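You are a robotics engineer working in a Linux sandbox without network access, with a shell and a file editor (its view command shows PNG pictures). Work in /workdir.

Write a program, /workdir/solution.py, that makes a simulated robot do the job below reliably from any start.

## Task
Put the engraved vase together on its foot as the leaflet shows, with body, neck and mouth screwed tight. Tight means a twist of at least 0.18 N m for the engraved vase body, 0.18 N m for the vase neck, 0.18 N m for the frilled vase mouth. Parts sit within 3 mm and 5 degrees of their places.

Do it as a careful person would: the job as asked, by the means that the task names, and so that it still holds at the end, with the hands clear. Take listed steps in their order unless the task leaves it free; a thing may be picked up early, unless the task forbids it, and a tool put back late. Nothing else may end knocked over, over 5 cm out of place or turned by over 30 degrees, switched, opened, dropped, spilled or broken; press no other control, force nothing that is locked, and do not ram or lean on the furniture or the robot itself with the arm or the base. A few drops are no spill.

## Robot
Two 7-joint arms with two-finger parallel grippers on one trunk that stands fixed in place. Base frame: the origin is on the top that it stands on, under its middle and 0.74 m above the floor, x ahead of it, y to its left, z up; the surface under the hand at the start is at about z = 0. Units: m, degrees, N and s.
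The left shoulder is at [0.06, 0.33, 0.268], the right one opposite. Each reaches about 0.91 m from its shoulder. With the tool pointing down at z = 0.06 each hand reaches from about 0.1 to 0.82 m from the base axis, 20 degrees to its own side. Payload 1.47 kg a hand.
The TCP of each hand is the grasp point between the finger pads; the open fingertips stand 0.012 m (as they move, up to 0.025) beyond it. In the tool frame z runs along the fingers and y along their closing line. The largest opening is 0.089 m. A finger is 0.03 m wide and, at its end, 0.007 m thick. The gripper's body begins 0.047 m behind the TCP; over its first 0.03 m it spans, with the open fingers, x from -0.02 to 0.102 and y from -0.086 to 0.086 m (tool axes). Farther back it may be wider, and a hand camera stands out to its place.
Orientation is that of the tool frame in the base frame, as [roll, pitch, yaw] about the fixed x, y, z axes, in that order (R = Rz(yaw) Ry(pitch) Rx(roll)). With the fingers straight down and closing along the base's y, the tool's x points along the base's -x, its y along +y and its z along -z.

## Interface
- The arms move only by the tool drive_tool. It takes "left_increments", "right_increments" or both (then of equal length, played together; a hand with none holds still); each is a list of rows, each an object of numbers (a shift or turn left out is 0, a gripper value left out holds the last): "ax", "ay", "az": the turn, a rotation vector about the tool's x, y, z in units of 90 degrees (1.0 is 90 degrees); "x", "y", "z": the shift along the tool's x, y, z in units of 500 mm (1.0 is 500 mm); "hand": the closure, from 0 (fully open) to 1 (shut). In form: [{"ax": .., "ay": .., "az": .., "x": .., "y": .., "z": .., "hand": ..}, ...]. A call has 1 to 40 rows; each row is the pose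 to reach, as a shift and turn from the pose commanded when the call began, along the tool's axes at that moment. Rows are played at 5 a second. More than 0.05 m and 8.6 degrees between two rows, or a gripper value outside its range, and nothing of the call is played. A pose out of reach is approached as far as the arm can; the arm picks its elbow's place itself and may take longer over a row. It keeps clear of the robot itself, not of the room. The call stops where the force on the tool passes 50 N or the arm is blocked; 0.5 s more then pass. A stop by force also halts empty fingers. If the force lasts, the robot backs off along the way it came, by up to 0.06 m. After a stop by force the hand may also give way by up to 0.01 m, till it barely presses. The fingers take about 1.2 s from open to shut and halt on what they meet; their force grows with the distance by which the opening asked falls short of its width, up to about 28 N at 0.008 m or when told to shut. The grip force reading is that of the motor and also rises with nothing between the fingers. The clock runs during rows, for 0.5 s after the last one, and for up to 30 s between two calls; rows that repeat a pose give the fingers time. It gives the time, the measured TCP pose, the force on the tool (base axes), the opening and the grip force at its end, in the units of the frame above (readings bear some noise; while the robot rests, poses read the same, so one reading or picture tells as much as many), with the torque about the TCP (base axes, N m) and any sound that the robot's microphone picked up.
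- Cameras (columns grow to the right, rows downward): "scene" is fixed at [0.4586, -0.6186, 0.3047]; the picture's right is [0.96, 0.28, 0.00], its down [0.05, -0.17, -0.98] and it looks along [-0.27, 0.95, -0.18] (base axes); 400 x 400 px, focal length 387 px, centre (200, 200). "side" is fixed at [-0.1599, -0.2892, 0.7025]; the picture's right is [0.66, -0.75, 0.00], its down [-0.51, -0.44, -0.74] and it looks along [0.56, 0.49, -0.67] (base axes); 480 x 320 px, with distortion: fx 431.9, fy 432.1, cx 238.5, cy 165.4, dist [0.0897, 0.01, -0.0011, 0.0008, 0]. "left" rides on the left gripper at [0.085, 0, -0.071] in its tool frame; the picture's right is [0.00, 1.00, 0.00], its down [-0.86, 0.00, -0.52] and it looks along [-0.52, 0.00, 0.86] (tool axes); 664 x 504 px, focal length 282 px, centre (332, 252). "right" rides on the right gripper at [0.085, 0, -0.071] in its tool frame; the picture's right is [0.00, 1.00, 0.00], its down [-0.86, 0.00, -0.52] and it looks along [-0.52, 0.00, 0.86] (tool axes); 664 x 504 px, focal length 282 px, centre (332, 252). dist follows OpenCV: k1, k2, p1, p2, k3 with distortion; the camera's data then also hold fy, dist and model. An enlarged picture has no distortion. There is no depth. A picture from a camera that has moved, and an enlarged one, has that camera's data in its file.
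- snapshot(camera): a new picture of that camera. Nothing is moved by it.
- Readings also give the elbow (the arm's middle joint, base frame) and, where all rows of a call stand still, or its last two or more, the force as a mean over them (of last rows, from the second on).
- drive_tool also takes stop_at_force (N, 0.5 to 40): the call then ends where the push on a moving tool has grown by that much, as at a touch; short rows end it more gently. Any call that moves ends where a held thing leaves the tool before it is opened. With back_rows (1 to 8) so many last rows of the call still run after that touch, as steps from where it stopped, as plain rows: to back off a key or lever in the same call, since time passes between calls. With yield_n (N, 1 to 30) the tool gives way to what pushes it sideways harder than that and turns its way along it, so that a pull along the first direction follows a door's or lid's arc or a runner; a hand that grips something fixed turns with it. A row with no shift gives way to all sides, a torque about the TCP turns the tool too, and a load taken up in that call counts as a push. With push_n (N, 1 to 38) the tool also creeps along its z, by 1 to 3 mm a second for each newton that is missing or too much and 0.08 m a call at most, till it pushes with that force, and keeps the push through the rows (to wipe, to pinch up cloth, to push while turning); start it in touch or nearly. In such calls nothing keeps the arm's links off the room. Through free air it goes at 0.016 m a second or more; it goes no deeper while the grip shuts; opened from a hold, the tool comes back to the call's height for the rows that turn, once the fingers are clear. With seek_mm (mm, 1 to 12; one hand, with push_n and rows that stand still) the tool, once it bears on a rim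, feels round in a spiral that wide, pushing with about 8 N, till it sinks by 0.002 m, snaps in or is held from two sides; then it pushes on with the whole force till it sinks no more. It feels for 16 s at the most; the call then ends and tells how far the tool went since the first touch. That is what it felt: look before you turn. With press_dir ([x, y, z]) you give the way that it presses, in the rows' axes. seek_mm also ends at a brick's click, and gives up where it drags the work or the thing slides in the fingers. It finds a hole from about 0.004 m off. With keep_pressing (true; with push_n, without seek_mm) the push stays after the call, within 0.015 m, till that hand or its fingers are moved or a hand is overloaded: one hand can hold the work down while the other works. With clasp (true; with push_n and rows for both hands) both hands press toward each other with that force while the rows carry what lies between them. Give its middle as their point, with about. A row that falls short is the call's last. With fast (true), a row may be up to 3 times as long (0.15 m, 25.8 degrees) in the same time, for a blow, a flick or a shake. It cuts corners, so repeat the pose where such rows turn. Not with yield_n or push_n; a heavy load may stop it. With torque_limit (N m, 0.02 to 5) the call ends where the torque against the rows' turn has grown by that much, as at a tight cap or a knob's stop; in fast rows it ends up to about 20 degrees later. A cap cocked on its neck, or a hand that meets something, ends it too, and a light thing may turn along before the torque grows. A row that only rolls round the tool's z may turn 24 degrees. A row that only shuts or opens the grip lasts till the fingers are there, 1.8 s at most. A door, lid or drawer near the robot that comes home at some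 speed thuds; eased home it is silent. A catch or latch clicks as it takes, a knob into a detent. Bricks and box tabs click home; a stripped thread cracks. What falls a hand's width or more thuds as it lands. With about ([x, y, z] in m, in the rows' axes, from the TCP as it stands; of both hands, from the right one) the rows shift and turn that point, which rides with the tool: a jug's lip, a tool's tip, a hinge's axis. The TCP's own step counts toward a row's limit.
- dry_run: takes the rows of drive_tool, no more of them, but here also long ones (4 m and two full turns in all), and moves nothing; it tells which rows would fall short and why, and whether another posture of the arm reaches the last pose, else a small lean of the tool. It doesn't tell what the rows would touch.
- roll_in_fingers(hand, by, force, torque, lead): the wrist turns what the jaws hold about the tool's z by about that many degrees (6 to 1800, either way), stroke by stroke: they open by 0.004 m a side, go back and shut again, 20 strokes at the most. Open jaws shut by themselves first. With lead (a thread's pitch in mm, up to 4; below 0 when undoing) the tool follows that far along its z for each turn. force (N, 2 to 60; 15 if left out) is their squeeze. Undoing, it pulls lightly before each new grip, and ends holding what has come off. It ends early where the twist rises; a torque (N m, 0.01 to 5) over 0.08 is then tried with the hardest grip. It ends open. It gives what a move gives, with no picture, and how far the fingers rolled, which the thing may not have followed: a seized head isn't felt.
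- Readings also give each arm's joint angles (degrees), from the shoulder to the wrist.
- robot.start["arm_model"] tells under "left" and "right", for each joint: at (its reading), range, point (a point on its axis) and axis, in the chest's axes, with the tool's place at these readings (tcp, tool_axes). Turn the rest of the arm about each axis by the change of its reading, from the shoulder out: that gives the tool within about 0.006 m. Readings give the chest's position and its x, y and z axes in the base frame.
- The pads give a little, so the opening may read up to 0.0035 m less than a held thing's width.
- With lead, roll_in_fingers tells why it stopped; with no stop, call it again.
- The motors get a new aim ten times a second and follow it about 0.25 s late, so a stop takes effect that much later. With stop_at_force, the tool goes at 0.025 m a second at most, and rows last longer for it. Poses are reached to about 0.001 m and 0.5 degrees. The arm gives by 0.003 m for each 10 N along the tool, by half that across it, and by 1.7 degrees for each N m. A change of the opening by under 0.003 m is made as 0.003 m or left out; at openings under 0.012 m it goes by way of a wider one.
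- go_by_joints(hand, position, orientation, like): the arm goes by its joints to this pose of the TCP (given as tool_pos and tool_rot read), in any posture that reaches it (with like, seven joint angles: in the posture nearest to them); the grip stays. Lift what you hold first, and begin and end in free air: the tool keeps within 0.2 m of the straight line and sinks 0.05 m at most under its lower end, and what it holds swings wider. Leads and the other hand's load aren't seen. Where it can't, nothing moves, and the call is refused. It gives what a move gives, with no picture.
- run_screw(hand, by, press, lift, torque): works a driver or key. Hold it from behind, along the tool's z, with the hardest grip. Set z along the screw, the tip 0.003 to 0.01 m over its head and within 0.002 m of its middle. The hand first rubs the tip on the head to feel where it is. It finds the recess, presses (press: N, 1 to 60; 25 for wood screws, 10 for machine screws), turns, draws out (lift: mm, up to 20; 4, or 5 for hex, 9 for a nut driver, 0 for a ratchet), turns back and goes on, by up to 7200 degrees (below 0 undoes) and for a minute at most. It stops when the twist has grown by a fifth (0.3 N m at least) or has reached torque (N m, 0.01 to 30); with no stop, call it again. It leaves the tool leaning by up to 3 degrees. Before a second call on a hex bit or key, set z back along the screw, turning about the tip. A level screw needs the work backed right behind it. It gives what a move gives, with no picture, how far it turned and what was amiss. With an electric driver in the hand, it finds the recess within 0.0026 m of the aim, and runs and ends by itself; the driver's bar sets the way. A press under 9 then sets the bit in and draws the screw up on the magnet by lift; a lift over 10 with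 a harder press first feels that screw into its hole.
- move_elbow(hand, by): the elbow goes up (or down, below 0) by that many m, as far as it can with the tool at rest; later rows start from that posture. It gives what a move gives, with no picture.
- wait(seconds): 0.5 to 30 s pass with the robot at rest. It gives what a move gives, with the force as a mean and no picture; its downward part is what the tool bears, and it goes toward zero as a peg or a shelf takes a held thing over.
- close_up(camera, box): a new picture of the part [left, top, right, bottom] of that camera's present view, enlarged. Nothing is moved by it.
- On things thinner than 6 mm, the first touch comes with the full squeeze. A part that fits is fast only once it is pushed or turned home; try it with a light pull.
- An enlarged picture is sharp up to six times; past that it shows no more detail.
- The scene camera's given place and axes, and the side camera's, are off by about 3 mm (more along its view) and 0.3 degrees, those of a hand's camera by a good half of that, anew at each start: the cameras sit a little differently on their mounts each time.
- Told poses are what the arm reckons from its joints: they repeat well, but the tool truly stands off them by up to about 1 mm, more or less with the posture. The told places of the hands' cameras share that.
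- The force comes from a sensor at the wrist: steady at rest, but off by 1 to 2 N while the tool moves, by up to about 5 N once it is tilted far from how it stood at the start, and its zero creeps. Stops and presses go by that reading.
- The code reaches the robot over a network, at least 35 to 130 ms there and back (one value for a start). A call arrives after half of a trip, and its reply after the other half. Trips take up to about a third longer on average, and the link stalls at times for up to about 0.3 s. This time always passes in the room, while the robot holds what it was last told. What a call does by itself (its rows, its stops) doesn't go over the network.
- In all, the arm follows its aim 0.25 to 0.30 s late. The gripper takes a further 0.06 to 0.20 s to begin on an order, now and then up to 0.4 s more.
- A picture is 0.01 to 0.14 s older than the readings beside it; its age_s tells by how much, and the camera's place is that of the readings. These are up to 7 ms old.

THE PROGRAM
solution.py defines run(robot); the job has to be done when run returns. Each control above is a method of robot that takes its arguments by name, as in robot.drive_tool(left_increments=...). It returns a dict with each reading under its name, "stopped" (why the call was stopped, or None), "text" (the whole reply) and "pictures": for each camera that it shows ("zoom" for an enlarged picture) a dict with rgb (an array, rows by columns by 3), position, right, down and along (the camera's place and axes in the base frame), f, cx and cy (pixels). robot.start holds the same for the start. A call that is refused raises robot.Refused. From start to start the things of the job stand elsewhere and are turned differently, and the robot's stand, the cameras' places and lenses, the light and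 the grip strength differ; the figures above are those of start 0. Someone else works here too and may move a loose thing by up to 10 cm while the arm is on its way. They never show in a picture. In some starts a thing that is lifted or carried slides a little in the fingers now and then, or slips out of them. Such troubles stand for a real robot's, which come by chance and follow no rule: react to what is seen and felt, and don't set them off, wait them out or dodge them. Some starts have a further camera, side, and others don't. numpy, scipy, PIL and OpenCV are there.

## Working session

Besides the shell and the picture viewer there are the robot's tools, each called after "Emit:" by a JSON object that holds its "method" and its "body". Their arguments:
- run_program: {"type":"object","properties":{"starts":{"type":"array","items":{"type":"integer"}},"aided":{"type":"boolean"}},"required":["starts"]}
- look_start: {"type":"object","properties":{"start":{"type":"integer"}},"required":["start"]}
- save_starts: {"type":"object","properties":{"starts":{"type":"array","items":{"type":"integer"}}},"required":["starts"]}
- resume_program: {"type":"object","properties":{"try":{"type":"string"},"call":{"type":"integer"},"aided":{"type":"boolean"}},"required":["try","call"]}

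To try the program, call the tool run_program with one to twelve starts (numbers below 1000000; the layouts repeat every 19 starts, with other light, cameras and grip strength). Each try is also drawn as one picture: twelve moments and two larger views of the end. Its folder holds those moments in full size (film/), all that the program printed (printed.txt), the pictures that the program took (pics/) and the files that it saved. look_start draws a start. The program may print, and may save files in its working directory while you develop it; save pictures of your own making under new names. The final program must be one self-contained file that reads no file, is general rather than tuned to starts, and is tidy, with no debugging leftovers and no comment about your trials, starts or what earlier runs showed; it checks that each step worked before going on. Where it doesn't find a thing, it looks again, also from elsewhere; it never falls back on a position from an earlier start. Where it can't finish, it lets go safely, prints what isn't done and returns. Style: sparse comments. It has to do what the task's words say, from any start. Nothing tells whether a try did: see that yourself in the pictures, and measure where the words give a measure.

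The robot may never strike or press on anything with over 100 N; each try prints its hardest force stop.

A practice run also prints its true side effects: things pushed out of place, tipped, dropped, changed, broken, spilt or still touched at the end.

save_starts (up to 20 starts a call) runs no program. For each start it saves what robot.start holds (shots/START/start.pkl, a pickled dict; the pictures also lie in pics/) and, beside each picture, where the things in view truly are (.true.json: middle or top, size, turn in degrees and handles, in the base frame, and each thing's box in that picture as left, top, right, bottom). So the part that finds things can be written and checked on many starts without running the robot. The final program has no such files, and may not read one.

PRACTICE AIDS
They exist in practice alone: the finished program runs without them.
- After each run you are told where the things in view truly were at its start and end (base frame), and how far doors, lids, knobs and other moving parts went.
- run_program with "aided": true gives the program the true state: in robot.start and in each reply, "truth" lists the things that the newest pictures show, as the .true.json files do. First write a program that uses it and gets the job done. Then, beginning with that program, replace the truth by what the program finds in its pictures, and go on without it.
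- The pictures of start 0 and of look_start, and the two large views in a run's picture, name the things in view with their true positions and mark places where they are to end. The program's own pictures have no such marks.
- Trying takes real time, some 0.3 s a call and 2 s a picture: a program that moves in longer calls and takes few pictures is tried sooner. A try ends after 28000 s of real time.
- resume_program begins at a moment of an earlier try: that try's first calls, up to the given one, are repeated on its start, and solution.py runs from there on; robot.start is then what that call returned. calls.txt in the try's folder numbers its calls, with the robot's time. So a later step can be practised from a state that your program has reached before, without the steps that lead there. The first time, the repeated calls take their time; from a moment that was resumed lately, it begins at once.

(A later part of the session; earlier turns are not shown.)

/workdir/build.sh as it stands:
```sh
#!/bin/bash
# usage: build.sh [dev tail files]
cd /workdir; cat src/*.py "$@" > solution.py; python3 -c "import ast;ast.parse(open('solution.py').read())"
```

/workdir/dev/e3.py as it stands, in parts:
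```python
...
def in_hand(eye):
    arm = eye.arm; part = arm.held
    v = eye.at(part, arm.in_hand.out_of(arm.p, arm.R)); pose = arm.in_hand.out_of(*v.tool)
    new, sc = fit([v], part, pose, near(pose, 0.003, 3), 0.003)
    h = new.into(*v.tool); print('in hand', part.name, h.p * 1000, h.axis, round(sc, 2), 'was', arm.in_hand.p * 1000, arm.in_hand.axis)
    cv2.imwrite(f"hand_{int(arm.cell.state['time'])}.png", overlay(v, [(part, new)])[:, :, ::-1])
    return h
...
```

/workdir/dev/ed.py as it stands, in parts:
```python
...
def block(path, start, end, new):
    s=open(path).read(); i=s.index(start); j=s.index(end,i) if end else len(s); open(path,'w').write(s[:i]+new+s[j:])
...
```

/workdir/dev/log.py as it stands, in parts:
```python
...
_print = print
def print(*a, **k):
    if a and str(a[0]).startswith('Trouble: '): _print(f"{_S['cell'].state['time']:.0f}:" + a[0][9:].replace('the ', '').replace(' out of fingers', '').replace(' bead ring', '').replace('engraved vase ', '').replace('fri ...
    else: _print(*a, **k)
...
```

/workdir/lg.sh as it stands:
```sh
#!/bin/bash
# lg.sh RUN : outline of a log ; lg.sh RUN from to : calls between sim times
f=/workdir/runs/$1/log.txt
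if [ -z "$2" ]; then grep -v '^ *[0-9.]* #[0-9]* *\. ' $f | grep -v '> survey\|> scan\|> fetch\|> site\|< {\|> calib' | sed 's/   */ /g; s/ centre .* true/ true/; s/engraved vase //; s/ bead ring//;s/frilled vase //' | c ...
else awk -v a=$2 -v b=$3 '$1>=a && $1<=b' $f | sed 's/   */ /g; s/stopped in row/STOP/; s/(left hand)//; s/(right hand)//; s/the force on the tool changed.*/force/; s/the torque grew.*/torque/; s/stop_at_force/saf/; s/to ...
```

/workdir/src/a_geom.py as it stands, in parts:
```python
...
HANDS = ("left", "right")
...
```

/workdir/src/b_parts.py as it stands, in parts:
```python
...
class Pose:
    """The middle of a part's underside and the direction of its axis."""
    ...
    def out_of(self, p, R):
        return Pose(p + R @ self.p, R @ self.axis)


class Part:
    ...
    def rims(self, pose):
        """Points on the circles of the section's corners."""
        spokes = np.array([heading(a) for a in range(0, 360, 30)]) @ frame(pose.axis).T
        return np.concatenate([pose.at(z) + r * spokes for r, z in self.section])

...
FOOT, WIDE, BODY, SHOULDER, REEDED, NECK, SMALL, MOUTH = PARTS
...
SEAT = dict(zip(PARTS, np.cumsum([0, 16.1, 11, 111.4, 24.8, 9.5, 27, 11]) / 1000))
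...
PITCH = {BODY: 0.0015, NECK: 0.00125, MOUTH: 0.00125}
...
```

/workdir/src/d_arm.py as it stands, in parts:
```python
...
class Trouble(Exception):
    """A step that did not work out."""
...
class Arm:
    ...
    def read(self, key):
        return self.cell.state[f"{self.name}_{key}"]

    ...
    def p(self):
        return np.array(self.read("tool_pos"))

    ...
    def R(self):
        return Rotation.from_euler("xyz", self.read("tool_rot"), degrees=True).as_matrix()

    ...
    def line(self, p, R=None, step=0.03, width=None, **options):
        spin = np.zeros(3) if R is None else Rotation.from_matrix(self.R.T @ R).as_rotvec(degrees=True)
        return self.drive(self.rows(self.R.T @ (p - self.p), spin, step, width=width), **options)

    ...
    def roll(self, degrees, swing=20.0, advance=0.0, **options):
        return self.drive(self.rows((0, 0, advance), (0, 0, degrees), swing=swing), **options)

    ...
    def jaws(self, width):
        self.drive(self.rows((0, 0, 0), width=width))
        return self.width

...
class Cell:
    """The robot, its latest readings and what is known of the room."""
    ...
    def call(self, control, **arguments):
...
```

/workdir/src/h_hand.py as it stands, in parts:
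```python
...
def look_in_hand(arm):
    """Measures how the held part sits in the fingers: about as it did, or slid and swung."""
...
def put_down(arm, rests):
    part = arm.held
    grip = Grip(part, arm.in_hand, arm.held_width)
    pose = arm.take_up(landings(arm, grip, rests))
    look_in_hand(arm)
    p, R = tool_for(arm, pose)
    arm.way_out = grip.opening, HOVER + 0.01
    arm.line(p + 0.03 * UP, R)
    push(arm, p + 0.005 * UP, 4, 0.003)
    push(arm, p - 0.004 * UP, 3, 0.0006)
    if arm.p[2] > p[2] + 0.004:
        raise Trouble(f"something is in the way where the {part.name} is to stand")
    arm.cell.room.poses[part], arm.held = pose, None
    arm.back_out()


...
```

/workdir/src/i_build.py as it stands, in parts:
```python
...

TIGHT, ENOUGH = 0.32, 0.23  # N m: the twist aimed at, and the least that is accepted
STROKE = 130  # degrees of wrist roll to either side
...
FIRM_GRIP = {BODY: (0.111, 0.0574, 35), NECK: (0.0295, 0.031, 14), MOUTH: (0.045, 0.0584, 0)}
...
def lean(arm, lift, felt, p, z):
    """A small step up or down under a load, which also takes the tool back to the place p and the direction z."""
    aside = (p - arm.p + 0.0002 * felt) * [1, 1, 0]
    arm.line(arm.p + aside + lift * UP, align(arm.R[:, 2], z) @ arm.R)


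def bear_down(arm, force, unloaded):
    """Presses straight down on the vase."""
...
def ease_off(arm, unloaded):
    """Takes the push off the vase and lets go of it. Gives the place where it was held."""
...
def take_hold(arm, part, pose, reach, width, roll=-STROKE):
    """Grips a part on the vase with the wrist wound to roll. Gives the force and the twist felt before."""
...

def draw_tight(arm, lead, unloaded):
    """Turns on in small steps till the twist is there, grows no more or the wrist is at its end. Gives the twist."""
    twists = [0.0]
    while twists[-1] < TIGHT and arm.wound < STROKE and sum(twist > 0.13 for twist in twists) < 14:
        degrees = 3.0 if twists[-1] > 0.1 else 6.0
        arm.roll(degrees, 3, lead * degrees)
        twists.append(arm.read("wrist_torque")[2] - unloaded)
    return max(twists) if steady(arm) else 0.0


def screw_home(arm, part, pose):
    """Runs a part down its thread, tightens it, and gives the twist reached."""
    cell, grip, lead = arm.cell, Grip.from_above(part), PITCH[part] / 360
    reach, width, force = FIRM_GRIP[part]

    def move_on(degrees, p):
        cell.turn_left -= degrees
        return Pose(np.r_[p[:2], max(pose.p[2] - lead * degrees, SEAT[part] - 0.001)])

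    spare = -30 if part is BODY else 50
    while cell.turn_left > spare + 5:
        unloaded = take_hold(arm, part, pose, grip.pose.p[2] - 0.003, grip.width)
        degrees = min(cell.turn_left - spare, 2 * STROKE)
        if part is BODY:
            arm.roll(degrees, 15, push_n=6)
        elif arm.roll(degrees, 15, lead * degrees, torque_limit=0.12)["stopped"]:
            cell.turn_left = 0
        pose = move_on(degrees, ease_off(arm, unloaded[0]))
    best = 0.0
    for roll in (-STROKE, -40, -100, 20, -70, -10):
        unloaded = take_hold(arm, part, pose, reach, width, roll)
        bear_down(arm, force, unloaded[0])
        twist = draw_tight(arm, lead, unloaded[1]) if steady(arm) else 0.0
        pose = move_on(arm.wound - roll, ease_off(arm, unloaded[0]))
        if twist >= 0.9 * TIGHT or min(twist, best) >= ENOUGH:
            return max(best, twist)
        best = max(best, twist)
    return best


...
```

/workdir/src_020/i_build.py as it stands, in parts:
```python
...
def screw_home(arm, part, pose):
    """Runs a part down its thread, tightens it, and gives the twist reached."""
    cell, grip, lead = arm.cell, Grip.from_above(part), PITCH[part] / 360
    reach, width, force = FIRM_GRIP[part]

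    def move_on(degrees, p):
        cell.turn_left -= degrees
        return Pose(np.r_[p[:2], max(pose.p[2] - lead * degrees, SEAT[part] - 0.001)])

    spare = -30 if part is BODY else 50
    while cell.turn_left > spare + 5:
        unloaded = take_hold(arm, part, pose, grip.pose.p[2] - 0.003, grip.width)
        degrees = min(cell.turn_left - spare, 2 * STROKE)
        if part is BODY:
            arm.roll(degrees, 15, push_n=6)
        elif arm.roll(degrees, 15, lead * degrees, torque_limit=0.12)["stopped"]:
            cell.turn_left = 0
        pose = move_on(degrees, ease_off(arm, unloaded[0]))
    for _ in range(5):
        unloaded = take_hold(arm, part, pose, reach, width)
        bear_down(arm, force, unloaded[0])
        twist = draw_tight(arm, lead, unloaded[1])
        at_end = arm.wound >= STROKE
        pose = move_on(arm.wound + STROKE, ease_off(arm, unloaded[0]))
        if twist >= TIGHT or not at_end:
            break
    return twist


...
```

```bash
cd /workdir && cat > dev/e9.py <<'EOF'
def run(robot):
    for h in HANDS: robot.start.setdefault("pictures", {})[h] = robot.snapshot(camera=h)["pictures"][h]
    cell = Cell(robot); arm = cell.arms['left']
    z = arm.p[2]; part = BODY if z < 0.16 else NECK if z < 0.23 else MOUTH
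    reach, width, force = FIRM_GRIP[part]
    def yaws():
        t = cell.call('snapshot', camera='scene')['truth']
        return {x['name'].split()[-1]: x['yaw'] for x in t if x['name'] in (FOOT.name, BODY.name, NECK.name, MOUTH.name)}
    arm.line(np.r_[arm.p[:2], SEAT[part] + reach])
    un = np.array(arm.read('force')); t0 = arm.read('wrist_torque')[2]
    arm.jaws(width - 0.012); bear_down(arm, force, un); print(part.name, yaws())
    for k in range(6):
        T = []
        for i in range(4):
            arm.roll(-2.0, 3, -2 * PITCH[part] / 360); T.append(round(arm.read('wrist_torque')[2] - t0, 2))
        print(T, round(arm.read('force')[2]), yaws())
    for k in range(8):
        T = []
        for i in range(4):
            arm.roll(2.0, 3, 2 * PITCH[part] / 360); T.append(round(arm.read('wrist_torque')[2] - t0, 2))
        print(T, round(arm.read('force')[2]), yaws())
EOF
./build.sh dev/util.py dev/e9.py; sed -n '201,205p' runs/026_start104/calls.txt
```

```text
201 288.0 s drive_tool
202 289.2 s drive_tool
203 290.0 s drive_tool
204 290.8 s drive_tool
205 292.1 s drive_tool
```

Emit:
{"method": "resume_program", "body": {"try": "026_start104", "call": 203, "aided": true}}

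```text
start 104: the program ran to its end; ended at 344 s after 86 calls; force stops 0; side effects: sv body is still touched; picture: runs/027_start104/film.png
truly, at the start (base frame, m): vase foot middle [0.408, 0.265, 0.019], turned -104.0 degrees; wide bead ring middle [0.321, 0.243, 0.006], turned -149.0 degrees; vase shoulder middle [0.403, -0.003, 0.013], turned 123.0 degrees; reeded bead ring middle [0.351, 0.346, 0.005], turned 49.0 degrees; small bead ring middle [0.238, 0.002, 0.006], turned -8.0 degrees; engraved vase body middle [0.347, 0.165, 0.025], turned -158.0 degrees; vase neck middle [0.431, 0.059, 0.013], turned -100.0 degrees; frilled vase mouth middle [0.213, 0.153, 0.02], turned -7.0 degrees; leaflet middle [0.649, 0.27, 0.133], turned -96.0 degrees
truly, at the end (base frame, m): vase foot middle [0.411, 0.261, 0.019], turned -158.0 degrees; wide bead ring middle [0.411, 0.261, 0.021], turned -139.0 degrees; vase shoulder middle [0.403, -0.003, 0.013], turned 123.0 degrees; reeded bead ring middle [0.351, 0.346, 0.005], turned 49.0 degrees; small bead ring middle [0.238, 0.002, 0.006], turned -8.0 degrees; engraved vase body middle [0.411, 0.261, 0.105], turned -2.0 degrees; vase neck middle [0.431, 0.059, 0.013], turned -100.0 degrees; frilled vase mouth middle [0.213, 0.153, 0.02], turned -7.0 degrees; leaflet middle [0.649, 0.27, 0.133], turned -96.0 degrees; dented tin middle [0.325, -1.05, 0.024], turned -90.0 degrees
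engraved vase body {'foot': -145.0, 'body': 13.0, 'neck': -100.0, 'mouth': -7.0}
[-0.25, -0.3, -0.26, -0.18] 34 {'foot': -141.0, 'body': 21.0, 'neck': -100.0, 'mouth': -7.0}
[-0.13, -0.1, -0.06, -0.04] 34 {'foot': -140.0, 'body': 29.0, 'neck': -100.0, 'mouth': -7.0}
[-0.03, -0.04, -0.04, -0.04] 34 {'foot': -140.0, 'body': 37.0, 'neck': -100.0, 'mouth': -7.0}
[-0.05, -0.05, -0.05, -0.04] 34 {'foot': -140.0, 'body': 45.0, 'neck': -100.0, 'mouth': -7.0}
[-0.05, -0.05, -0.04, -0.04] 34 {'foot': -140.0, 'body': 53.0, 'neck': -100.0, 'mouth': -7.0}
[-0.05, -0.04, -0.04, -0.04] 35 {'foot': -140.0, 'body': 61.0, 'neck': -100.0, 'mouth': -7.0}
[0.04, 0.03, 0.02, 0.03] 34 {'foot': -140.0, 'body': 53.0, 'neck': -100.0, 'mouth': -7.0}
[0.02, 0.03, 0.03, 0.03] 34 {'foot': -140.0, 'body': 45.0, 'neck': -100.0, 'mouth': -7.0}
[0.03, 0.03, 0.04, 0.03] 34 {'foot': -140.0, 'body': 37.0, 'neck': -100.0, 'mouth': -7.0}
[0.03, 0.02, 0.03, 0.02] 34 {'foot': -140.0, 'body': 29.0, 'neck': -100.0, 'mouth': -7.0}
[0.04, 0.08, 0.11, 0.17] 34 {'foot': -141.0, 'body': 22.0, 'neck': -100.0, 'mouth': -7.0}
[0.2, 0.28, 0.37, 0.36] 34 {'foot': -143.0, 'body': 14.0, 'neck': -100.0, 'mouth': -7.0}
[0.29, 0.42, 0.41, 0.45] 34 {'foot': -150.0, 'body': 6.0, 'neck': -100.0, 'mouth': -7.0}
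[0.42, 0.44, 0.41, 0.46] 35 {'foot': -158.0, 'body': -2.0, 'neck': -100.0, 'mouth': -7.0}
```

Emit:
{"method": "resume_program", "body": {"try": "026_start104", "call": 556, "aided": true}}

```text
start 104: the program ran to its end; ended at 863 s after 75 calls; force stops 0; side effects: sv body is still touched; sv mouth is still touched; picture: runs/028_start104/film.png
truly, at the start (base frame, m): vase foot middle [0.408, 0.265, 0.019], turned -104.0 degrees; wide bead ring middle [0.321, 0.243, 0.006], turned -149.0 degrees; vase shoulder middle [0.403, -0.003, 0.013], turned 123.0 degrees; reeded bead ring middle [0.351, 0.346, 0.005], turned 49.0 degrees; small bead ring middle [0.238, 0.002, 0.006], turned -8.0 degrees; engraved vase body middle [0.347, 0.165, 0.025], turned -158.0 degrees; vase neck middle [0.431, 0.059, 0.013], turned -100.0 degrees; frilled vase mouth middle [0.213, 0.153, 0.02], turned -7.0 degrees; leaflet middle [0.649, 0.27, 0.133], turned -96.0 degrees
truly, at the end (base frame, m): vase foot middle [0.415, 0.263, 0.019], turned -150.0 degrees; wide bead ring middle [0.414, 0.263, 0.022], turned -131.0 degrees; vase shoulder middle [0.403, 0.001, 0.013], turned 119.0 degrees; reeded bead ring middle [0.414, 0.263, 0.09], turned 79.0 degrees; small bead ring middle [0.234, -0.004, 0.006], turned -12.0 degrees; engraved vase body middle [0.415, 0.263, 0.105], turned 8.0 degrees; vase neck middle [0.415, 0.263, 0.195], turned -36.0 degrees; frilled vase mouth middle [0.415, 0.263, 0.229], turned -33.0 degrees; leaflet middle [0.649, 0.27, 0.133], turned -96.0 degrees
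frilled vase mouth {'foot': -150.0, 'body': 8.0, 'neck': -36.0, 'mouth': -17.0}
[-0.03, -0.03, -0.02, -0.02] 0 {'foot': -150.0, 'body': 8.0, 'neck': -36.0, 'mouth': -10.0}
[-0.02, -0.02, -0.03, -0.03] 0 {'foot': -150.0, 'body': 8.0, 'neck': -36.0, 'mouth': -2.0}
[-0.02, -0.02, -0.03, -0.02] 0 {'foot': -150.0, 'body': 8.0, 'neck': -36.0, 'mouth': 7.0}
[-0.02, -0.02, -0.02, -0.02] 1 {'foot': -150.0, 'body': 8.0, 'neck': -36.0, 'mouth': 15.0}
[-0.03, -0.03, -0.02, -0.03] 2 {'foot': -150.0, 'body': 8.0, 'neck': -36.0, 'mouth': 22.0}
[-0.02, -0.03, -0.03, -0.03] 3 {'foot': -150.0, 'body': 8.0, 'neck': -36.0, 'mouth': 31.0}
[0.02, 0.03, 0.03, 0.02] 3 {'foot': -150.0, 'body': 8.0, 'neck': -36.0, 'mouth': 23.0}
[0.02, 0.02, 0.02, 0.02] 1 {'foot': -150.0, 'body': 8.0, 'neck': -36.0, 'mouth': 15.0}
[0.02, 0.03, 0.03, 0.02] 2 {'foot': -150.0, 'body': 8.0, 'neck': -36.0, 'mouth': 7.0}
[0.03, 0.03, 0.02, 0.03] 0 {'foot': -150.0, 'body': 8.0, 'neck': -36.0, 'mouth': -1.0}
[0.02, 0.03, 0.02, 0.02] 0 {'foot': -150.0, 'body': 8.0, 'neck': -36.0, 'mouth': -9.0}
[0.03, 0.02, 0.04, 0.03] 0 {'foot': -150.0, 'body': 8.0, 'neck': -36.0, 'mouth': -17.0}
[0.03, 0.03, 0.02, 0.01] 0 {'foot': -150.0, 'body': 8.0, 'neck': -36.0, 'mouth': -25.0}
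[0.02, 0.03, 0.03, 0.03] 1 {'foot': -150.0, 'body': 8.0, 'neck': -36.0, 'mouth': -33.0}
```

```bash
cd /workdir && for x in "107 88 97" "107 800 808" "107 828 836" "109 1244 1251" "110 520 528" "110 900 908"; do set -- $x; echo == $x; W=190 ./lg.sh 026_start$1 $2 $3 | grep -v '!!' | tail -5 | sed 's/ j7=[-0-9]*//; s/az=-\?0.0 //'; done
```

```text
== 107 88 97
 93.0 #61 . r n13 d=[ 0.7 0.2 49.8] {'saf': 5} -> [300. 96.2 25. ] [-179.6,0.2,99.9] F=[-0.2,-0.4,-0.1] T=[0.05,-0.02,0.01] w=67.9 g=0.1 
 94.4 #62 . r n1 d=[0. 0. 0.] w=34 -> [299.9 96.1 25.4] [-179.7,0.2,99.9] F=[-0.3,0.2,0.1] T=[0.02,-0.02,0.01] w=46.1 g=28.3 
 95.2 #63 . r n1 d=[ -0.1 -0.1 -20. ] -> [299.7 95.6 45. ] [-179.6,0.2,99.9] F=[-0.1,-0.1,-1.5] T=[0.03,-0.02,0.0] w=46.1 g=28.2 
 96.5 #64 CALL_tool raised the wide bead ring slipped out of the fingers
 96.5 #64 > recover wide bead ring the wide bead ring slipped out of the fingers
== 107 800 808
 804.9 #539 . l n13 d=[ 0.1 0.4 50.7] {'saf': 5} -> [437.9 97.2 46.3] [-180.0,0.1,-19.9] F=[-0.1,0.0,0.1] T=[0.01,0.0,-0.03] w=80.9 g=0.0 
 806.5 #540 . l n1 d=[0. 0. 0.] w=46 -> [437.9 97.1 46.5] [-180.0,0.1,-19.9] F=[-0.1,-0.6,0.6] T=[0.02,0.05,-0.03] w=58.0 g=28.6 
 807.4 #541 . l n1 d=[ -0. -0. -20.] -> [438.4 96.4 66.5] [-180.0,0.0,-19.9] F=[0.5,0.0,0.2] T=[0.02,0.08,-0.05] w=58.3 g=0.1 
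 807.9 #542 CALL_tool raised the frilled vase mouth slipped out of the fingers
 807.9 #542 > recover frilled vase mouth the frilled vase mouth slipped out of the fingers
== 107 828 836
 831.4 #556 . r n13 d=[-1.2 0.5 50. ] {'saf': 5} -> [438.3 96.6 47.2] [179.9,0.0,60.2] F=[0.3,-0.2,-0.7] T=[0.04,0.04,-0.01] w=80.0 g=0.1 
 833.0 #557 . r n1 d=[0. 0. 0.] w=46 -> [438.3 96.9 48.1] [179.9,0.0,60.2] F=[-0.1,-0.2,-0.2] T=[0.04,0.02,-0.01] w=57.7 g=27.8 
 833.8 #558 . r n1 d=[ 0. 0. -20.] -> [438. 96.6 66.9] [180.0,0.0,60.2] F=[0.3,-0.3,-1.5] T=[0.05,0.04,-0.02] w=57.7 g=27.8 
 835.0 #559 CALL_tool raised the frilled vase mouth slipped out of the fingers
 835.0 #559 > recover frilled vase mouth the frilled vase mouth slipped out of the fingers
== 109 1244 1251
 1247.6 #955 . l n13 d=[ 0.3 -0.9 50.5] {'saf': 5} -> [383.4 -58.1 46.3] [179.9,0.1,0.1] F=[-0.5,-0.1,0.0] T=[0.0,-0.08,-0.01] w=80.9 g=0.1 
 1249.3 #956 . l n1 d=[0. 0. 0.] w=46 -> [383.4 -59.5 46.8] [-179.6,-0.1,0.1] F=[-0.3,-0.5,0.8] T=[-0.02,-0.12,-0.01] w=58.0 g=28.0 
 1250.2 #957 . l n1 d=[ 0. -0.1 -20. ] -> [382.9 -58.5 66.2] [-179.6,-0.1,0.1] F=[-0.9,-0.4,-0.1] T=[0.06,-0.13,0.0] w=58.0 g=0.1 
 1250.8 #958 CALL_tool raised the frilled vase mouth slipped out of the fingers
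 1250.8 #958 > recover frilled vase mouth the frilled vase mouth slipped out of the fingers
== 110 520 528
 525.1 #418 . l n5 d=[0. 0. 0.] az=86.0 -> [300.3 207. 260.7] [-180.0,0.0,6.8] F=[0.1,0.3,-0.7] T=[-0.04,0.02,0.01] w=56.8 g=27.8 
 527.1 #420 CALL_tool raised the vase shoulder slipped out of the fingers
 527.1 #420 > recover vase shoulder the vase shoulder slipped out of the fingers
 527.1 #420 > survey 
 527.9 #421 . l go_by -> [300.4 206.6 260.2] [180.0,0.0,105.0] F=[0.1,0.4,0.0] T=[-0.06,0.02,0.0] w=45.9 g=0.1 stopped : the held thing left the tool; the commanded pose is now the m
== 110 900 908
 904.7 #689 . l n13 d=[-0.1 -0.3 50.1] {'saf': 5} -> [ 86.4 465.9 47.3] [-179.9,30.1,79.9] F=[0.6,0.2,0.1] T=[-0.02,0.09,-0.02] w=79.9 g=0.1 
 906.1 #690 . l n1 d=[0. 0. 0.] w=45 -> [ 86.4 465.9 47.4] [-179.9,30.0,79.9] F=[0.8,0.0,0.2] T=[-0.03,0.11,-0.03] w=58.1 g=28.2 
 906.9 #691 . l n1 d=[-10. -0. -17.3] -> [ 86.1 466.2 67.8] [-179.9,29.9,79.9] F=[0.6,0.5,-0.1] T=[-0.06,0.08,-0.01] w=58.1 g=0.0 
 907.6 #692 CALL_tool raised the frilled vase mouth slipped out of the fingers
 907.6 #692 > recover frilled vase mouth the frilled vase mouth slipped out of the fingers
```

```bash
cd /workdir && W=150 ./lg.sh 026_start109 | awk '$1>=880 && $1<=1010' | grep -v YAWS; W=190 ./lg.sh 026_start109 912 924 | sed 's/ j7=[-0-9]*//; s/az=-\?0.0 //'
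```

```text
 889.8 #704 [35] look_down reeded ([443.2 291.4 161.8] [-0. -0.001 1. ]) [0.44, 0.66, 0.66] true ([0.442, 0.291, 0.166], 147.0, 180) 
 889.8 #704 > put_on vase neck
 889.8 #704 > shift vase neck 
 889.8 #704 > pick left vase neck 
 899.9 #708 [36] look_at vase neck ([ 453.4 -193.9 17.5] [-0.979 0.114 -0.167]) [0.71] true ([0.428, -0.192, 0.013], -145.0, 100) 
 901.0 #710 [37] look_at vase neck ([ 453.3 -193.8 17.5] [-0.979 0.113 -0.167]) [0.71] true ([0.428, -0.192, 0.013], -145.0, 100) 
 909.2 #716 [38] look_in_hand vase neck ([ 430.2 -190.2 64.7] [-0.984 0.114 -0.135]) [0.52, 0.79, 0.79, 0.79, 0.79, 0.34, 0.17, 0.2, 0.21, 0.21, 0.19,
 909.2 #716 > put_down left 
 917.5 #721 [39] look_in_hand vase neck ([257.1 -98.8 37.6] [-0.002 -0. 1. ]) [0.79, 0.79, 0.79, 0.79, 0.79, 0.79, 0.79, 0.79, 0.79, 0.79, 0.35] true 
 923.4 #724 !! put_down Trouble('something is in the way where the vase neck is to stand') 
 923.4 #724 > recover vase neck something is in the way where the vase neck is to stand
 924.7 #725 > lay_aside left
 924.7 #725 > put_down left 
 927.8 #727 CALL go_by_joints raised go_by_joints was refused: it found no way there; nothing moved
 929.4 #729 CALL go_by_joints raised go_by_joints was refused: it found no way there; nothing moved
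 929.4 #730 CALL go_by_joints raised go_by_joints was refused: it found no way there; nothing moved
 929.4 #731 CALL go_by_joints raised go_by_joints was refused: it found no way there; nothing moved
 929.4 #732 CALL go_by_joints raised go_by_joints was refused: it found no way there; nothing moved
 929.4 #733 CALL go_by_joints raised go_by_joints was refused: it found no way there; nothing moved
 929.4 #733 !! put_down NoWay('go_by_joints was refused: it found no way there; nothing moved') 
 950.2 #742 > put_on vase neck
 950.2 #742 > pick left vase neck 
 954.1 #745 [40] look_at vase neck ([241.5 -75.1 0.5] [ 0.003 -0. 1. ]) [0.82] true ([0.241, -0.076, 0.025], 109.0, 0) 
 961.9 #751 [41] look_in_hand vase neck ([241.5 -74.3 61.2] [0.011 0.002 1. ]) [0.73, 0.78, 0.77, 0.77, 0.78, 0.51, 0.42, 0.23, 0.22, 0.21, 0.16] true
 965.4 #752 > lower_on_stud left
 969.9 #756 [42] look_down vase ([442.9 290.7 -1.1] [ 0. -0.001 1. ]) [0.5, 0.5, 0.5] true ([0.442, 0.29, 0.019], -59.0, 0) 
 969.9 #757 [43] look_in_hand vase neck ([444.8 290.6 233.1] [ 0.001 -0.003 1. ]) [0.83, 0.83, 0.83] true ([0.444, 0.29, 0.258], -131.0, 0) in hand ([
 979.5 #762 [44] look_in_hand vase neck ([443.2 291.4 180.5] [ 0.001 -0.003 1. ]) [0.82, 0.81, 0.81] true ([0.443, 0.291, 0.205], -131.0, 0) in hand (
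 987.2 #768 [45] look_down vase ([442.9 290.7 -1.4] [ 0. -0. 1.]) [0.48, 0.48, 0.48] true ([0.442, 0.29, 0.019], -59.0, 0) 
 987.2 #769 [46] look_in_hand vase neck ([443.1 291.7 233. ] [0.003 0. 1. ]) [0.85, 0.85, 0.85] true ([0.442, 0.291, 0.257], -130.0, 0) in hand ([-2.5
 912.6 #717 . l go_by -> [ 449. -214.3 319.3] [-147.7,24.2,-160.6] F=[-0.4,1.0,-0.7] T=[-0.11,-0.04,-0.04] w=26.1 g=27.6 
 914.5 #718 . l go_by -> [ 295.4 -230.3 163. ] [-141.6,-29.4,-129.1] F=[0.5,0.5,0.0] T=[0.03,0.1,-0.04] w=26.1 g=28.3 
 916.4 #719 . l go_by -> [245.8 -79.9 108.1] [-180.0,-57.6,-60.1] F=[0.4,0.6,-0.4] T=[-0.01,0.08,-0.05] w=26.1 g=27.8 
 917.5 #720 . l go_by -> [245.5 -80.3 67.7] [-179.9,-57.6,-60.3] F=[0.3,0.9,-0.4] T=[-0.03,0.07,-0.06] w=26.1 g=27.5 
 917.5 #721 [39] look_in_hand vase neck ([257.1 -98.8 37.6] [-0.002 -0. 1. ]) [0.79,0.79,0.79,0.79,0.79,0.79,0.79,0.79,0.79,0.79,0.35] centre [257.1 -98.8 62.1] true ([0.256,-0.099,0.062],10
 919.3 #722 . l n2 d=[25.7 -0. 54. ] -> [ 275.4 -132.4 60.3] [-179.9,-57.6,-60.2] F=[0.3,0.8,0.3] T=[0.0,0.08,-0.05] w=25.5 g=28.3 
 921.8 #723 . l n9 d=[-21.3 0. 12.7] {'saf': 4} -> [ 274.6 -131.5 36.4] [-179.9,-57.6,-60.2] F=[0.6,0.5,-0.1] T=[0.03,0.11,-0.06] w=25.5 g=28.2 
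 923.4 #724 . l n17 d=[-8.1 -0.2 5.7] {'saf': 3} -> [ 274.7 -131.5 35. ] [-179.9,-57.6,-60.2] F=[0.4,0.6,0.8] T=[-0.01,0.09,-0.06] w=25.5 g=28.1 STOP 5 : force
 923.4 #724 !! put_down Trouble('something is in the way where the vase neck is to stand') 
 923.4 #724 > recover vase neck something is in the way where the vase neck is to stand
```

```bash
cd /workdir && python3 - <<'EOF'
from dev.ed import *
sub(H,'''    if arm.p[2] > p[2] + 0.004:
        raise Trouble(f"something is in the way where the {part.name} is to stand")
''','''    if arm.p[2] > p[2] + 0.003:
        look_in_hand(arm)
        if part.rims(arm.in_hand.out_of(arm.p, arm.R))[:, 2].min() > 0.004:
            raise Trouble(f"something is in the way where the {part.name} is to stand")
''')
block(I,'def draw_tight','def screw_home','''def draw_tight(arm, lead, unloaded):
    """Turns on in small steps till the twist is there, grows no more or the wrist is at its end. Gives the twist."""
    twists, best = [0.0], 0.0
    while best < TIGHT and arm.wound < STROKE and sum(twist > 0.13 for twist in twists) < 14:
        degrees = 2.0 if twists[-1] > TIGHT else 3.0 if twists[-1] > 0.1 else 6.0
        arm.roll(degrees, 3, lead * degrees)
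        twists.append(arm.read("wrist_torque")[2] - unloaded)
        best = max(best, min(twists[-2:]))
    return best


''')
sub(I,"TIGHT, ENOUGH = 0.32, 0.23","TIGHT, ENOUGH = 0.30, 0.23")
sub(I,"if twist >= 0.9 * TIGHT or","if twist >= TIGHT or")
EOF
cat > dev/e10.py <<'EOF'
def yaws(cell):
    t = cell.call('snapshot', camera='scene')['truth']
    d = {x['name'].split()[-1]: x['yaw'] for x in t if x['name'] in (FOOT.name, BODY.name, NECK.name, MOUTH.name)}
    f = lambda a, b: '%d' % ((d[a] - d[b]) % 360) if a in d and b in d else '-'
    return f"{d.get('body', 0):.0f},{f('neck', 'body')},{f('mouth', 'neck')}"
_roll = Arm.roll
def roll(self, degrees, *a, **k):
    r = _roll(self, degrees, *a, **k)
    if _S.get('watch') and abs(degrees) < 7 and (abs(self.read('wrist_torque')[2]) > 0.05 or degrees < 0 or _S.get('k', 0) % 4 == 0): _print(f"{self.read('wrist_torque')[2]*100:.0f}({yaws(self.cell)})", end=' ')
    _S['k'] = _S.get('k', 0) + 1
    return r
Arm.roll = roll
_sh = screw_home
def screw_home(arm, part, pose):
    _S['watch'] = part is not BODY
    r = _sh(arm, part, pose)
    if part is not BODY:
        reach, width, force = FIRM_GRIP[part]
        pose = Pose(np.r_[arm.p[:2], SEAT[part]])
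        un = take_hold(arm, part, pose, reach, width, 0); bear_down(arm, force, un[0]); _print('\nUNDO', yaws(arm.cell), end=' ')
        for i in range(10): arm.roll(-2.0, 3, -2 * PITCH[part] / 360)
        ease_off(arm, un[0]); arm.cell.turn_left = 0; _print('\nAGAIN', end=' ')
        r = _sh(arm, part, pose); _print()
    return r
EOF
./build.sh dev/util.py dev/log.py dev/e10.py
```

```text
(no output)
```

Emit:
{"method": "run_program", "body": {"starts": [104,112], "aided": true}}

```text
start 104: the program ran to its end; ended at 952 s after 767 calls; force stops 0; side effects: none; picture: runs/029_start104/film.png
truly, at the start (base frame, m): vase foot middle [0.408, 0.265, 0.019], turned -104.0 degrees; wide bead ring middle [0.321, 0.243, 0.006], turned -149.0 degrees; vase shoulder middle [0.403, -0.003, 0.013], turned 123.0 degrees; reeded bead ring middle [0.351, 0.346, 0.005], turned 49.0 degrees; small bead ring middle [0.238, 0.002, 0.006], turned -8.0 degrees; engraved vase body middle [0.347, 0.165, 0.025], turned -158.0 degrees; vase neck middle [0.431, 0.059, 0.013], turned -100.0 degrees; frilled vase mouth middle [0.213, 0.153, 0.02], turned -7.0 degrees; leaflet middle [0.649, 0.27, 0.133], turned -96.0 degrees
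truly, at the end (base frame, m): vase foot middle [0.412, 0.267, 0.019], turned -147.0 degrees; wide bead ring middle [0.412, 0.267, 0.022], turned -124.0 degrees; vase shoulder middle [0.412, 0.267, 0.149], turned -146.0 degrees; reeded bead ring middle [0.413, 0.267, 0.166], turned 138.0 degrees; small bead ring middle [0.412, 0.267, 0.203], turned 95.0 degrees; engraved vase body middle [0.412, 0.267, 0.105], turned 6.0 degrees; vase neck middle [0.412, 0.267, 0.195], turned 176.0 degrees; frilled vase mouth middle [0.412, 0.267, 0.229], turned 67.0 degrees; dented tin middle [0.325, -1.05, 0.024], turned -90.0 degrees; polished show vase middle [0.705, 0.76, 0.201], turned -90.0 degrees
 body twist 0.36; 350:reeded slipped; 366:reeded slipped; 3(7,232,114) 3(7,208,138) 7(7,196,150) 15(7,190,156) 20(7,187,159) 22(7,184,162) 27(7,182,164) 32(7,180,166) 33(7,179,167)  neck twist 0.31; 
UNDO 7,179,167 -21(7,179,167) -21(7,180,166) -19(7,180,166) -15(7,180,166) -13(7,180,166) -11(7,180,166) -7(7,180,166) -12(7,180,166) -6(7,180,166) -20(7,180,166) 
AGAIN 21(7,179,167) 22(7,179,167) 17(7,179,167) 15(7,179,167) 14(7,179,167) 24(7,179,167) 28(7,179,167) 25(7,178,168) 26(7,178,168) 15(7,178,168) 14(7,178,168) 14(7,178,168) 10(7,178,168) 20(7,178,168) 27(7,178,168) 25(7,178,168) 34(7,178,168) 28(7,178,168) 21(7,178,168) 19(7,178,168) 16(7,178,168) 16(7,178,168) 24(7,178,168) 29(7,177,169) 33(6,178,169) 25(6,178,169) 25(7,177,169) 19(7,177,169) 15(7,177,169)  neck twist 0.29; 
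716:fingers missed small; 2(6,178,307) 3(6,178,283) 8(6,178,264) 12(6,178,259) 16(6,177,257) 19(6,176,255) 22(6,174,254) 26(6,172,253) 32(6,170,252) 32(6,170,252) mouth twist 0.32; 
UNDO 6,171,251 -27(7,170,253) -20(7,170,255) -17(7,170,257) -9(6,171,259) -5(6,171,261) -7(6,171,263) -4(6,171,265) -2(6,171,267) -3(6,171,269) 2(6,171,271) 
AGAIN 7(6,171,266) 13(6,171,259) 18(6,171,257) 29(6,171,254) 33(6,170,252) 33(6,169,251) mouth twist 0.33; 
The vase is together and tight.
t 952.2

start 112: the program ran to its end; ended at 1237 s after 1207 calls; force stops 0; side effects: none; picture: runs/029_start112/film.png
truly, at the start (base frame, m): vase foot middle [0.404, 0.187, 0.019], turned 3.0 degrees; wide bead ring middle [0.38, 0.033, 0.006], turned -54.0 degrees; vase shoulder middle [0.216, -0.042, 0.013], turned -139.0 degrees; reeded bead ring middle [0.195, 0.099, 0.005], turned 114.0 degrees; small bead ring middle [0.509, -0.02, 0.006], turned -138.0 degrees; engraved vase body middle [0.226, 0.239, 0.025], turned 163.0 degrees; vase neck middle [0.278, -0.308, 0.013], turned 62.0 degrees; frilled vase mouth middle [0.297, 0.071, 0.02], turned -8.0 degrees; leaflet middle [0.662, -0.066, 0.133], turned -93.0 degrees
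truly, at the end (base frame, m): vase foot middle [0.406, 0.187, 0.019], turned -44.0 degrees; wide bead ring middle [0.406, 0.187, 0.022], turned -20.0 degrees; vase shoulder middle [0.406, 0.186, 0.149], turned 45.0 degrees; reeded bead ring middle [0.406, 0.187, 0.166], turned -153.0 degrees; small bead ring middle [0.406, 0.187, 0.203], turned -84.0 degrees; engraved vase body middle [0.406, 0.187, 0.105], turned 5.0 degrees; vase neck middle [0.406, 0.187, 0.195], turned -122.0 degrees; frilled vase mouth middle [0.406, 0.186, 0.229], turned 60.0 degrees; polished show vase middle [0.705, 0.61, 0.201], turned -90.0 degrees
) 18(8,244,100) 12(8,244,100) 8(8,244,100) 18(7,245,100) 22(7,244,101) 18(7,244,101) 12(7,244,101) 15(7,244,101) 10(7,244,101) 12(7,244,101) 19(7,244,101) 17(7,244,101) 17(7,244,101) 13(7,244,101) 8(7,244,101) 15(7,244,101) 21(7,244,101) 26(7,244,101) 20(7,244,101) 16(7,244,101) 11(7,244,101) 11(7,244,101) 17(7,244,101) 10(7,244,101) 7(7,244,101) 24(7,243,102) 23(7,243,102) 16(7,243,102) 15(7,243,102) 11(7,243,102) -6(7,243,102) 12(7,243,102) 20(7,243,102) 20(7,243,102) 13(7,243,102) 14(7,243,102) 11(7,243,102) 22(7,243,102) 21(7,243,102) 19(7,243,102) 16(7,243,102) 10(7,243,102) 13(7,243,102) 18(7,243,102)  neck twist 0.24; 
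UNDO 7,243,102 -7(7,243,102) -10(7,243,102) -2(7,243,102) -6(7,243,102) -10(7,243,102) -15(7,243,102) -17(7,243,102) -24(8,242,102) -21(8,242,102) -15(8,242,102) 
AGAIN 14(7,243,102) 26(7,243,102) 18(7,243,102) 15(7,243,102) 8(7,243,102) 12(7,243,102) 16(7,243,102) 20(7,243,102) 19(7,242,103) 17(7,242,103) 15(7,242,103) 11(7,242,103) 6(7,242,103) 13(7,242,103) 21(7,242,103) 16(7,242,103) 14(7,242,103) 12(7,242,103) 7(7,242,103) 18(7,242,103) 23(7,242,103) 8(7,242,103) 12(7,242,103) 14(7,242,103) 17(7,242,103) 15(7,242,103) 14(7,242,103) 12(7,242,103) 3(7,242,103) 22(7,242,103) 22(7,242,103) 18(7,241,104) 18(7,241,104) 14(7,241,104) 11(7,241,104) 6(7,242,103) 15(7,241,104) 21(7,241,104) 17(7,241,104) 14(7,241,104) 10(7,241,104) 13(7,241,104) 13(7,241,104) 25(7,241,104) 25(7,241,104) 22(7,241,104) 17(7,241,104) 13(7,241,104) 10(7,241,104) 16(7,241,104) 23(7,241,104) 18(7,241,104) 10(7,241,104) 12(7,241,104) 3(7,241,104) 21(7,241,104) 24(6,241,105) 21(6,241,105) 15(6,241,105) 13(6,241,105) 11(6,241,105) 12(7,240,105) 27(6,241,105) 15(6,241,105) 9(6,241,105) 9(6,241,105) 14(6,241,105) 17(6,241,105) 16(6,241,105) 19(6,241,105) 15(6,241,105) 8(6,241,105) 7(6,241,105) 19(6,241,105) 19(6,241,105) 16(6,240,106) 14(6,240,106) 10(6,240,106) 7(6,241,105) 22(6,240,106) 24(6,240,106) 19(6,240,106) 14(6,240,106) 12(6,240,106) 7(6,240,106) 12(6,240,106) 17(6,240,106)  neck twist 0.23; 
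-1(4,240,297) 2(4,240,223) 5(4,240,199) 11(4,240,193) 17(4,240,191) 17(4,239,188) 22(4,238,186) 24(4,236,186) 29(4,234,185) 35(3,234,183) 37(3,233,182) mouth twist 0.35; 
UNDO 4,232,182 -24(5,233,182) -30(6,233,182) -21(6,233,182) -28(6,233,183) -35(7,233,183) -26(7,233,185) -23(7,233,187) -18(7,233,189) -16(7,233,191) -10(7,233,193) 
AGAIN 22(6,234,188) 26(6,233,186) 28(6,233,184) 31(4,233,184) 36(4,233,183) mouth twist 0.31; 
The vase is together and tight.
t 1237.4
```

```bash
cd /workdir && cat > dev/e9.py <<'EOF'
def run(robot):
    for h in HANDS: robot.start.setdefault("pictures", {})[h] = robot.snapshot(camera=h)["pictures"][h]
    cell = Cell(robot); arm = cell.arms['left']; part = BODY
    reach, width, force = FIRM_GRIP[part]
    def yaws():
        t = cell.call('snapshot', camera='scene')['truth']
        d = {x['name'].split()[-1]: x['yaw'] for x in t if x['name'] in (FOOT.name, BODY.name, WIDE.name)}
        return f"{(d['body']-d['foot'])%360:.0f}"
    arm.line(np.r_[arm.p[:2], SEAT[part] + reach])
    un = np.array(arm.read('force')); t0 = arm.read('wrist_torque')[2]
    arm.jaws(width - 0.012)
    def setpush(f):
        p, z = arm.p, arm.R[:, 2]
        for _ in range(20):
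            felt = np.array(arm.read('force')) - un
            if abs(felt[2] - f) < 1.5: break
            lean(arm, -np.clip(0.0003 * (f - felt[2]), -0.002, 0.002), felt, p, z)
    for f in (35, 22, 12, 42):
        setpush(35)
        for i in range(12): arm.roll(-2.0, 3, -2 * PITCH[part] / 360)
        setpush(f); o = []
        for i in range(14):
            arm.roll(2.0, 3, 2 * PITCH[part] / 360); o.append(f"{(arm.read('wrist_torque')[2] - t0)*100:.0f}({yaws()})")
        print(f, round(arm.read('force')[2]), ' '.join(o))
        arm.roll(-4.0, 3)
EOF
./build.sh dev/util.py dev/e9.py
```

```text
(no output)
```

Emit:
{"method": "resume_program", "body": {"try": "026_start104", "call": 203, "aided": true}}

```text
start 104: the program ran to its end; ended at 408 s after 206 calls; force stops 0; side effects: sv body is still touched; picture: runs/030_start104/film.png
truly, at the start (base frame, m): vase foot middle [0.408, 0.265, 0.019], turned -104.0 degrees; wide bead ring middle [0.321, 0.243, 0.006], turned -149.0 degrees; vase shoulder middle [0.403, -0.003, 0.013], turned 123.0 degrees; reeded bead ring middle [0.351, 0.346, 0.005], turned 49.0 degrees; small bead ring middle [0.238, 0.002, 0.006], turned -8.0 degrees; engraved vase body middle [0.347, 0.165, 0.025], turned -158.0 degrees; vase neck middle [0.431, 0.059, 0.013], turned -100.0 degrees; frilled vase mouth middle [0.213, 0.153, 0.02], turned -7.0 degrees; leaflet middle [0.649, 0.27, 0.133], turned -96.0 degrees
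truly, at the end (base frame, m): vase foot middle [0.412, 0.26, 0.019], turned -147.0 degrees; wide bead ring middle [0.411, 0.259, 0.021], turned -128.0 degrees; vase shoulder middle [0.403, -0.003, 0.013], turned 123.0 degrees; reeded bead ring middle [0.351, 0.346, 0.005], turned 49.0 degrees; small bead ring middle [0.238, 0.002, 0.006], turned -8.0 degrees; engraved vase body middle [0.412, 0.26, 0.105], turned 13.0 degrees; vase neck middle [0.431, 0.059, 0.013], turned -100.0 degrees; frilled vase mouth middle [0.213, 0.153, 0.02], turned -7.0 degrees; leaflet middle [0.649, 0.27, 0.133], turned -96.0 degrees; dented tin middle [0.325, -1.05, 0.024], turned -90.0 degrees
35 34 3(177) 3(175) 3(173) 0(171) 4(169) 4(167) 8(165) 11(163) 14(162) 24(160) 30(159) 43(157) 44(156) 46(156)
22 23 3(180) 3(178) 1(176) 3(174) 4(172) 4(170) 4(168) 6(166) 8(165) 14(163) 18(161) 25(159) 29(159) 29(158)
12 14 4(180) 4(178) 4(176) 4(175) 3(172) 3(170) 4(168) 6(166) 8(165) 14(163) 12(162) 17(161) 16(160) 17(160)
42 39 3(181) 4(179) 3(177) 3(175) 3(173) 4(171) 4(169) 4(167) 7(165) 12(164) 15(162) 23(161) 35(159) 36(157)
```

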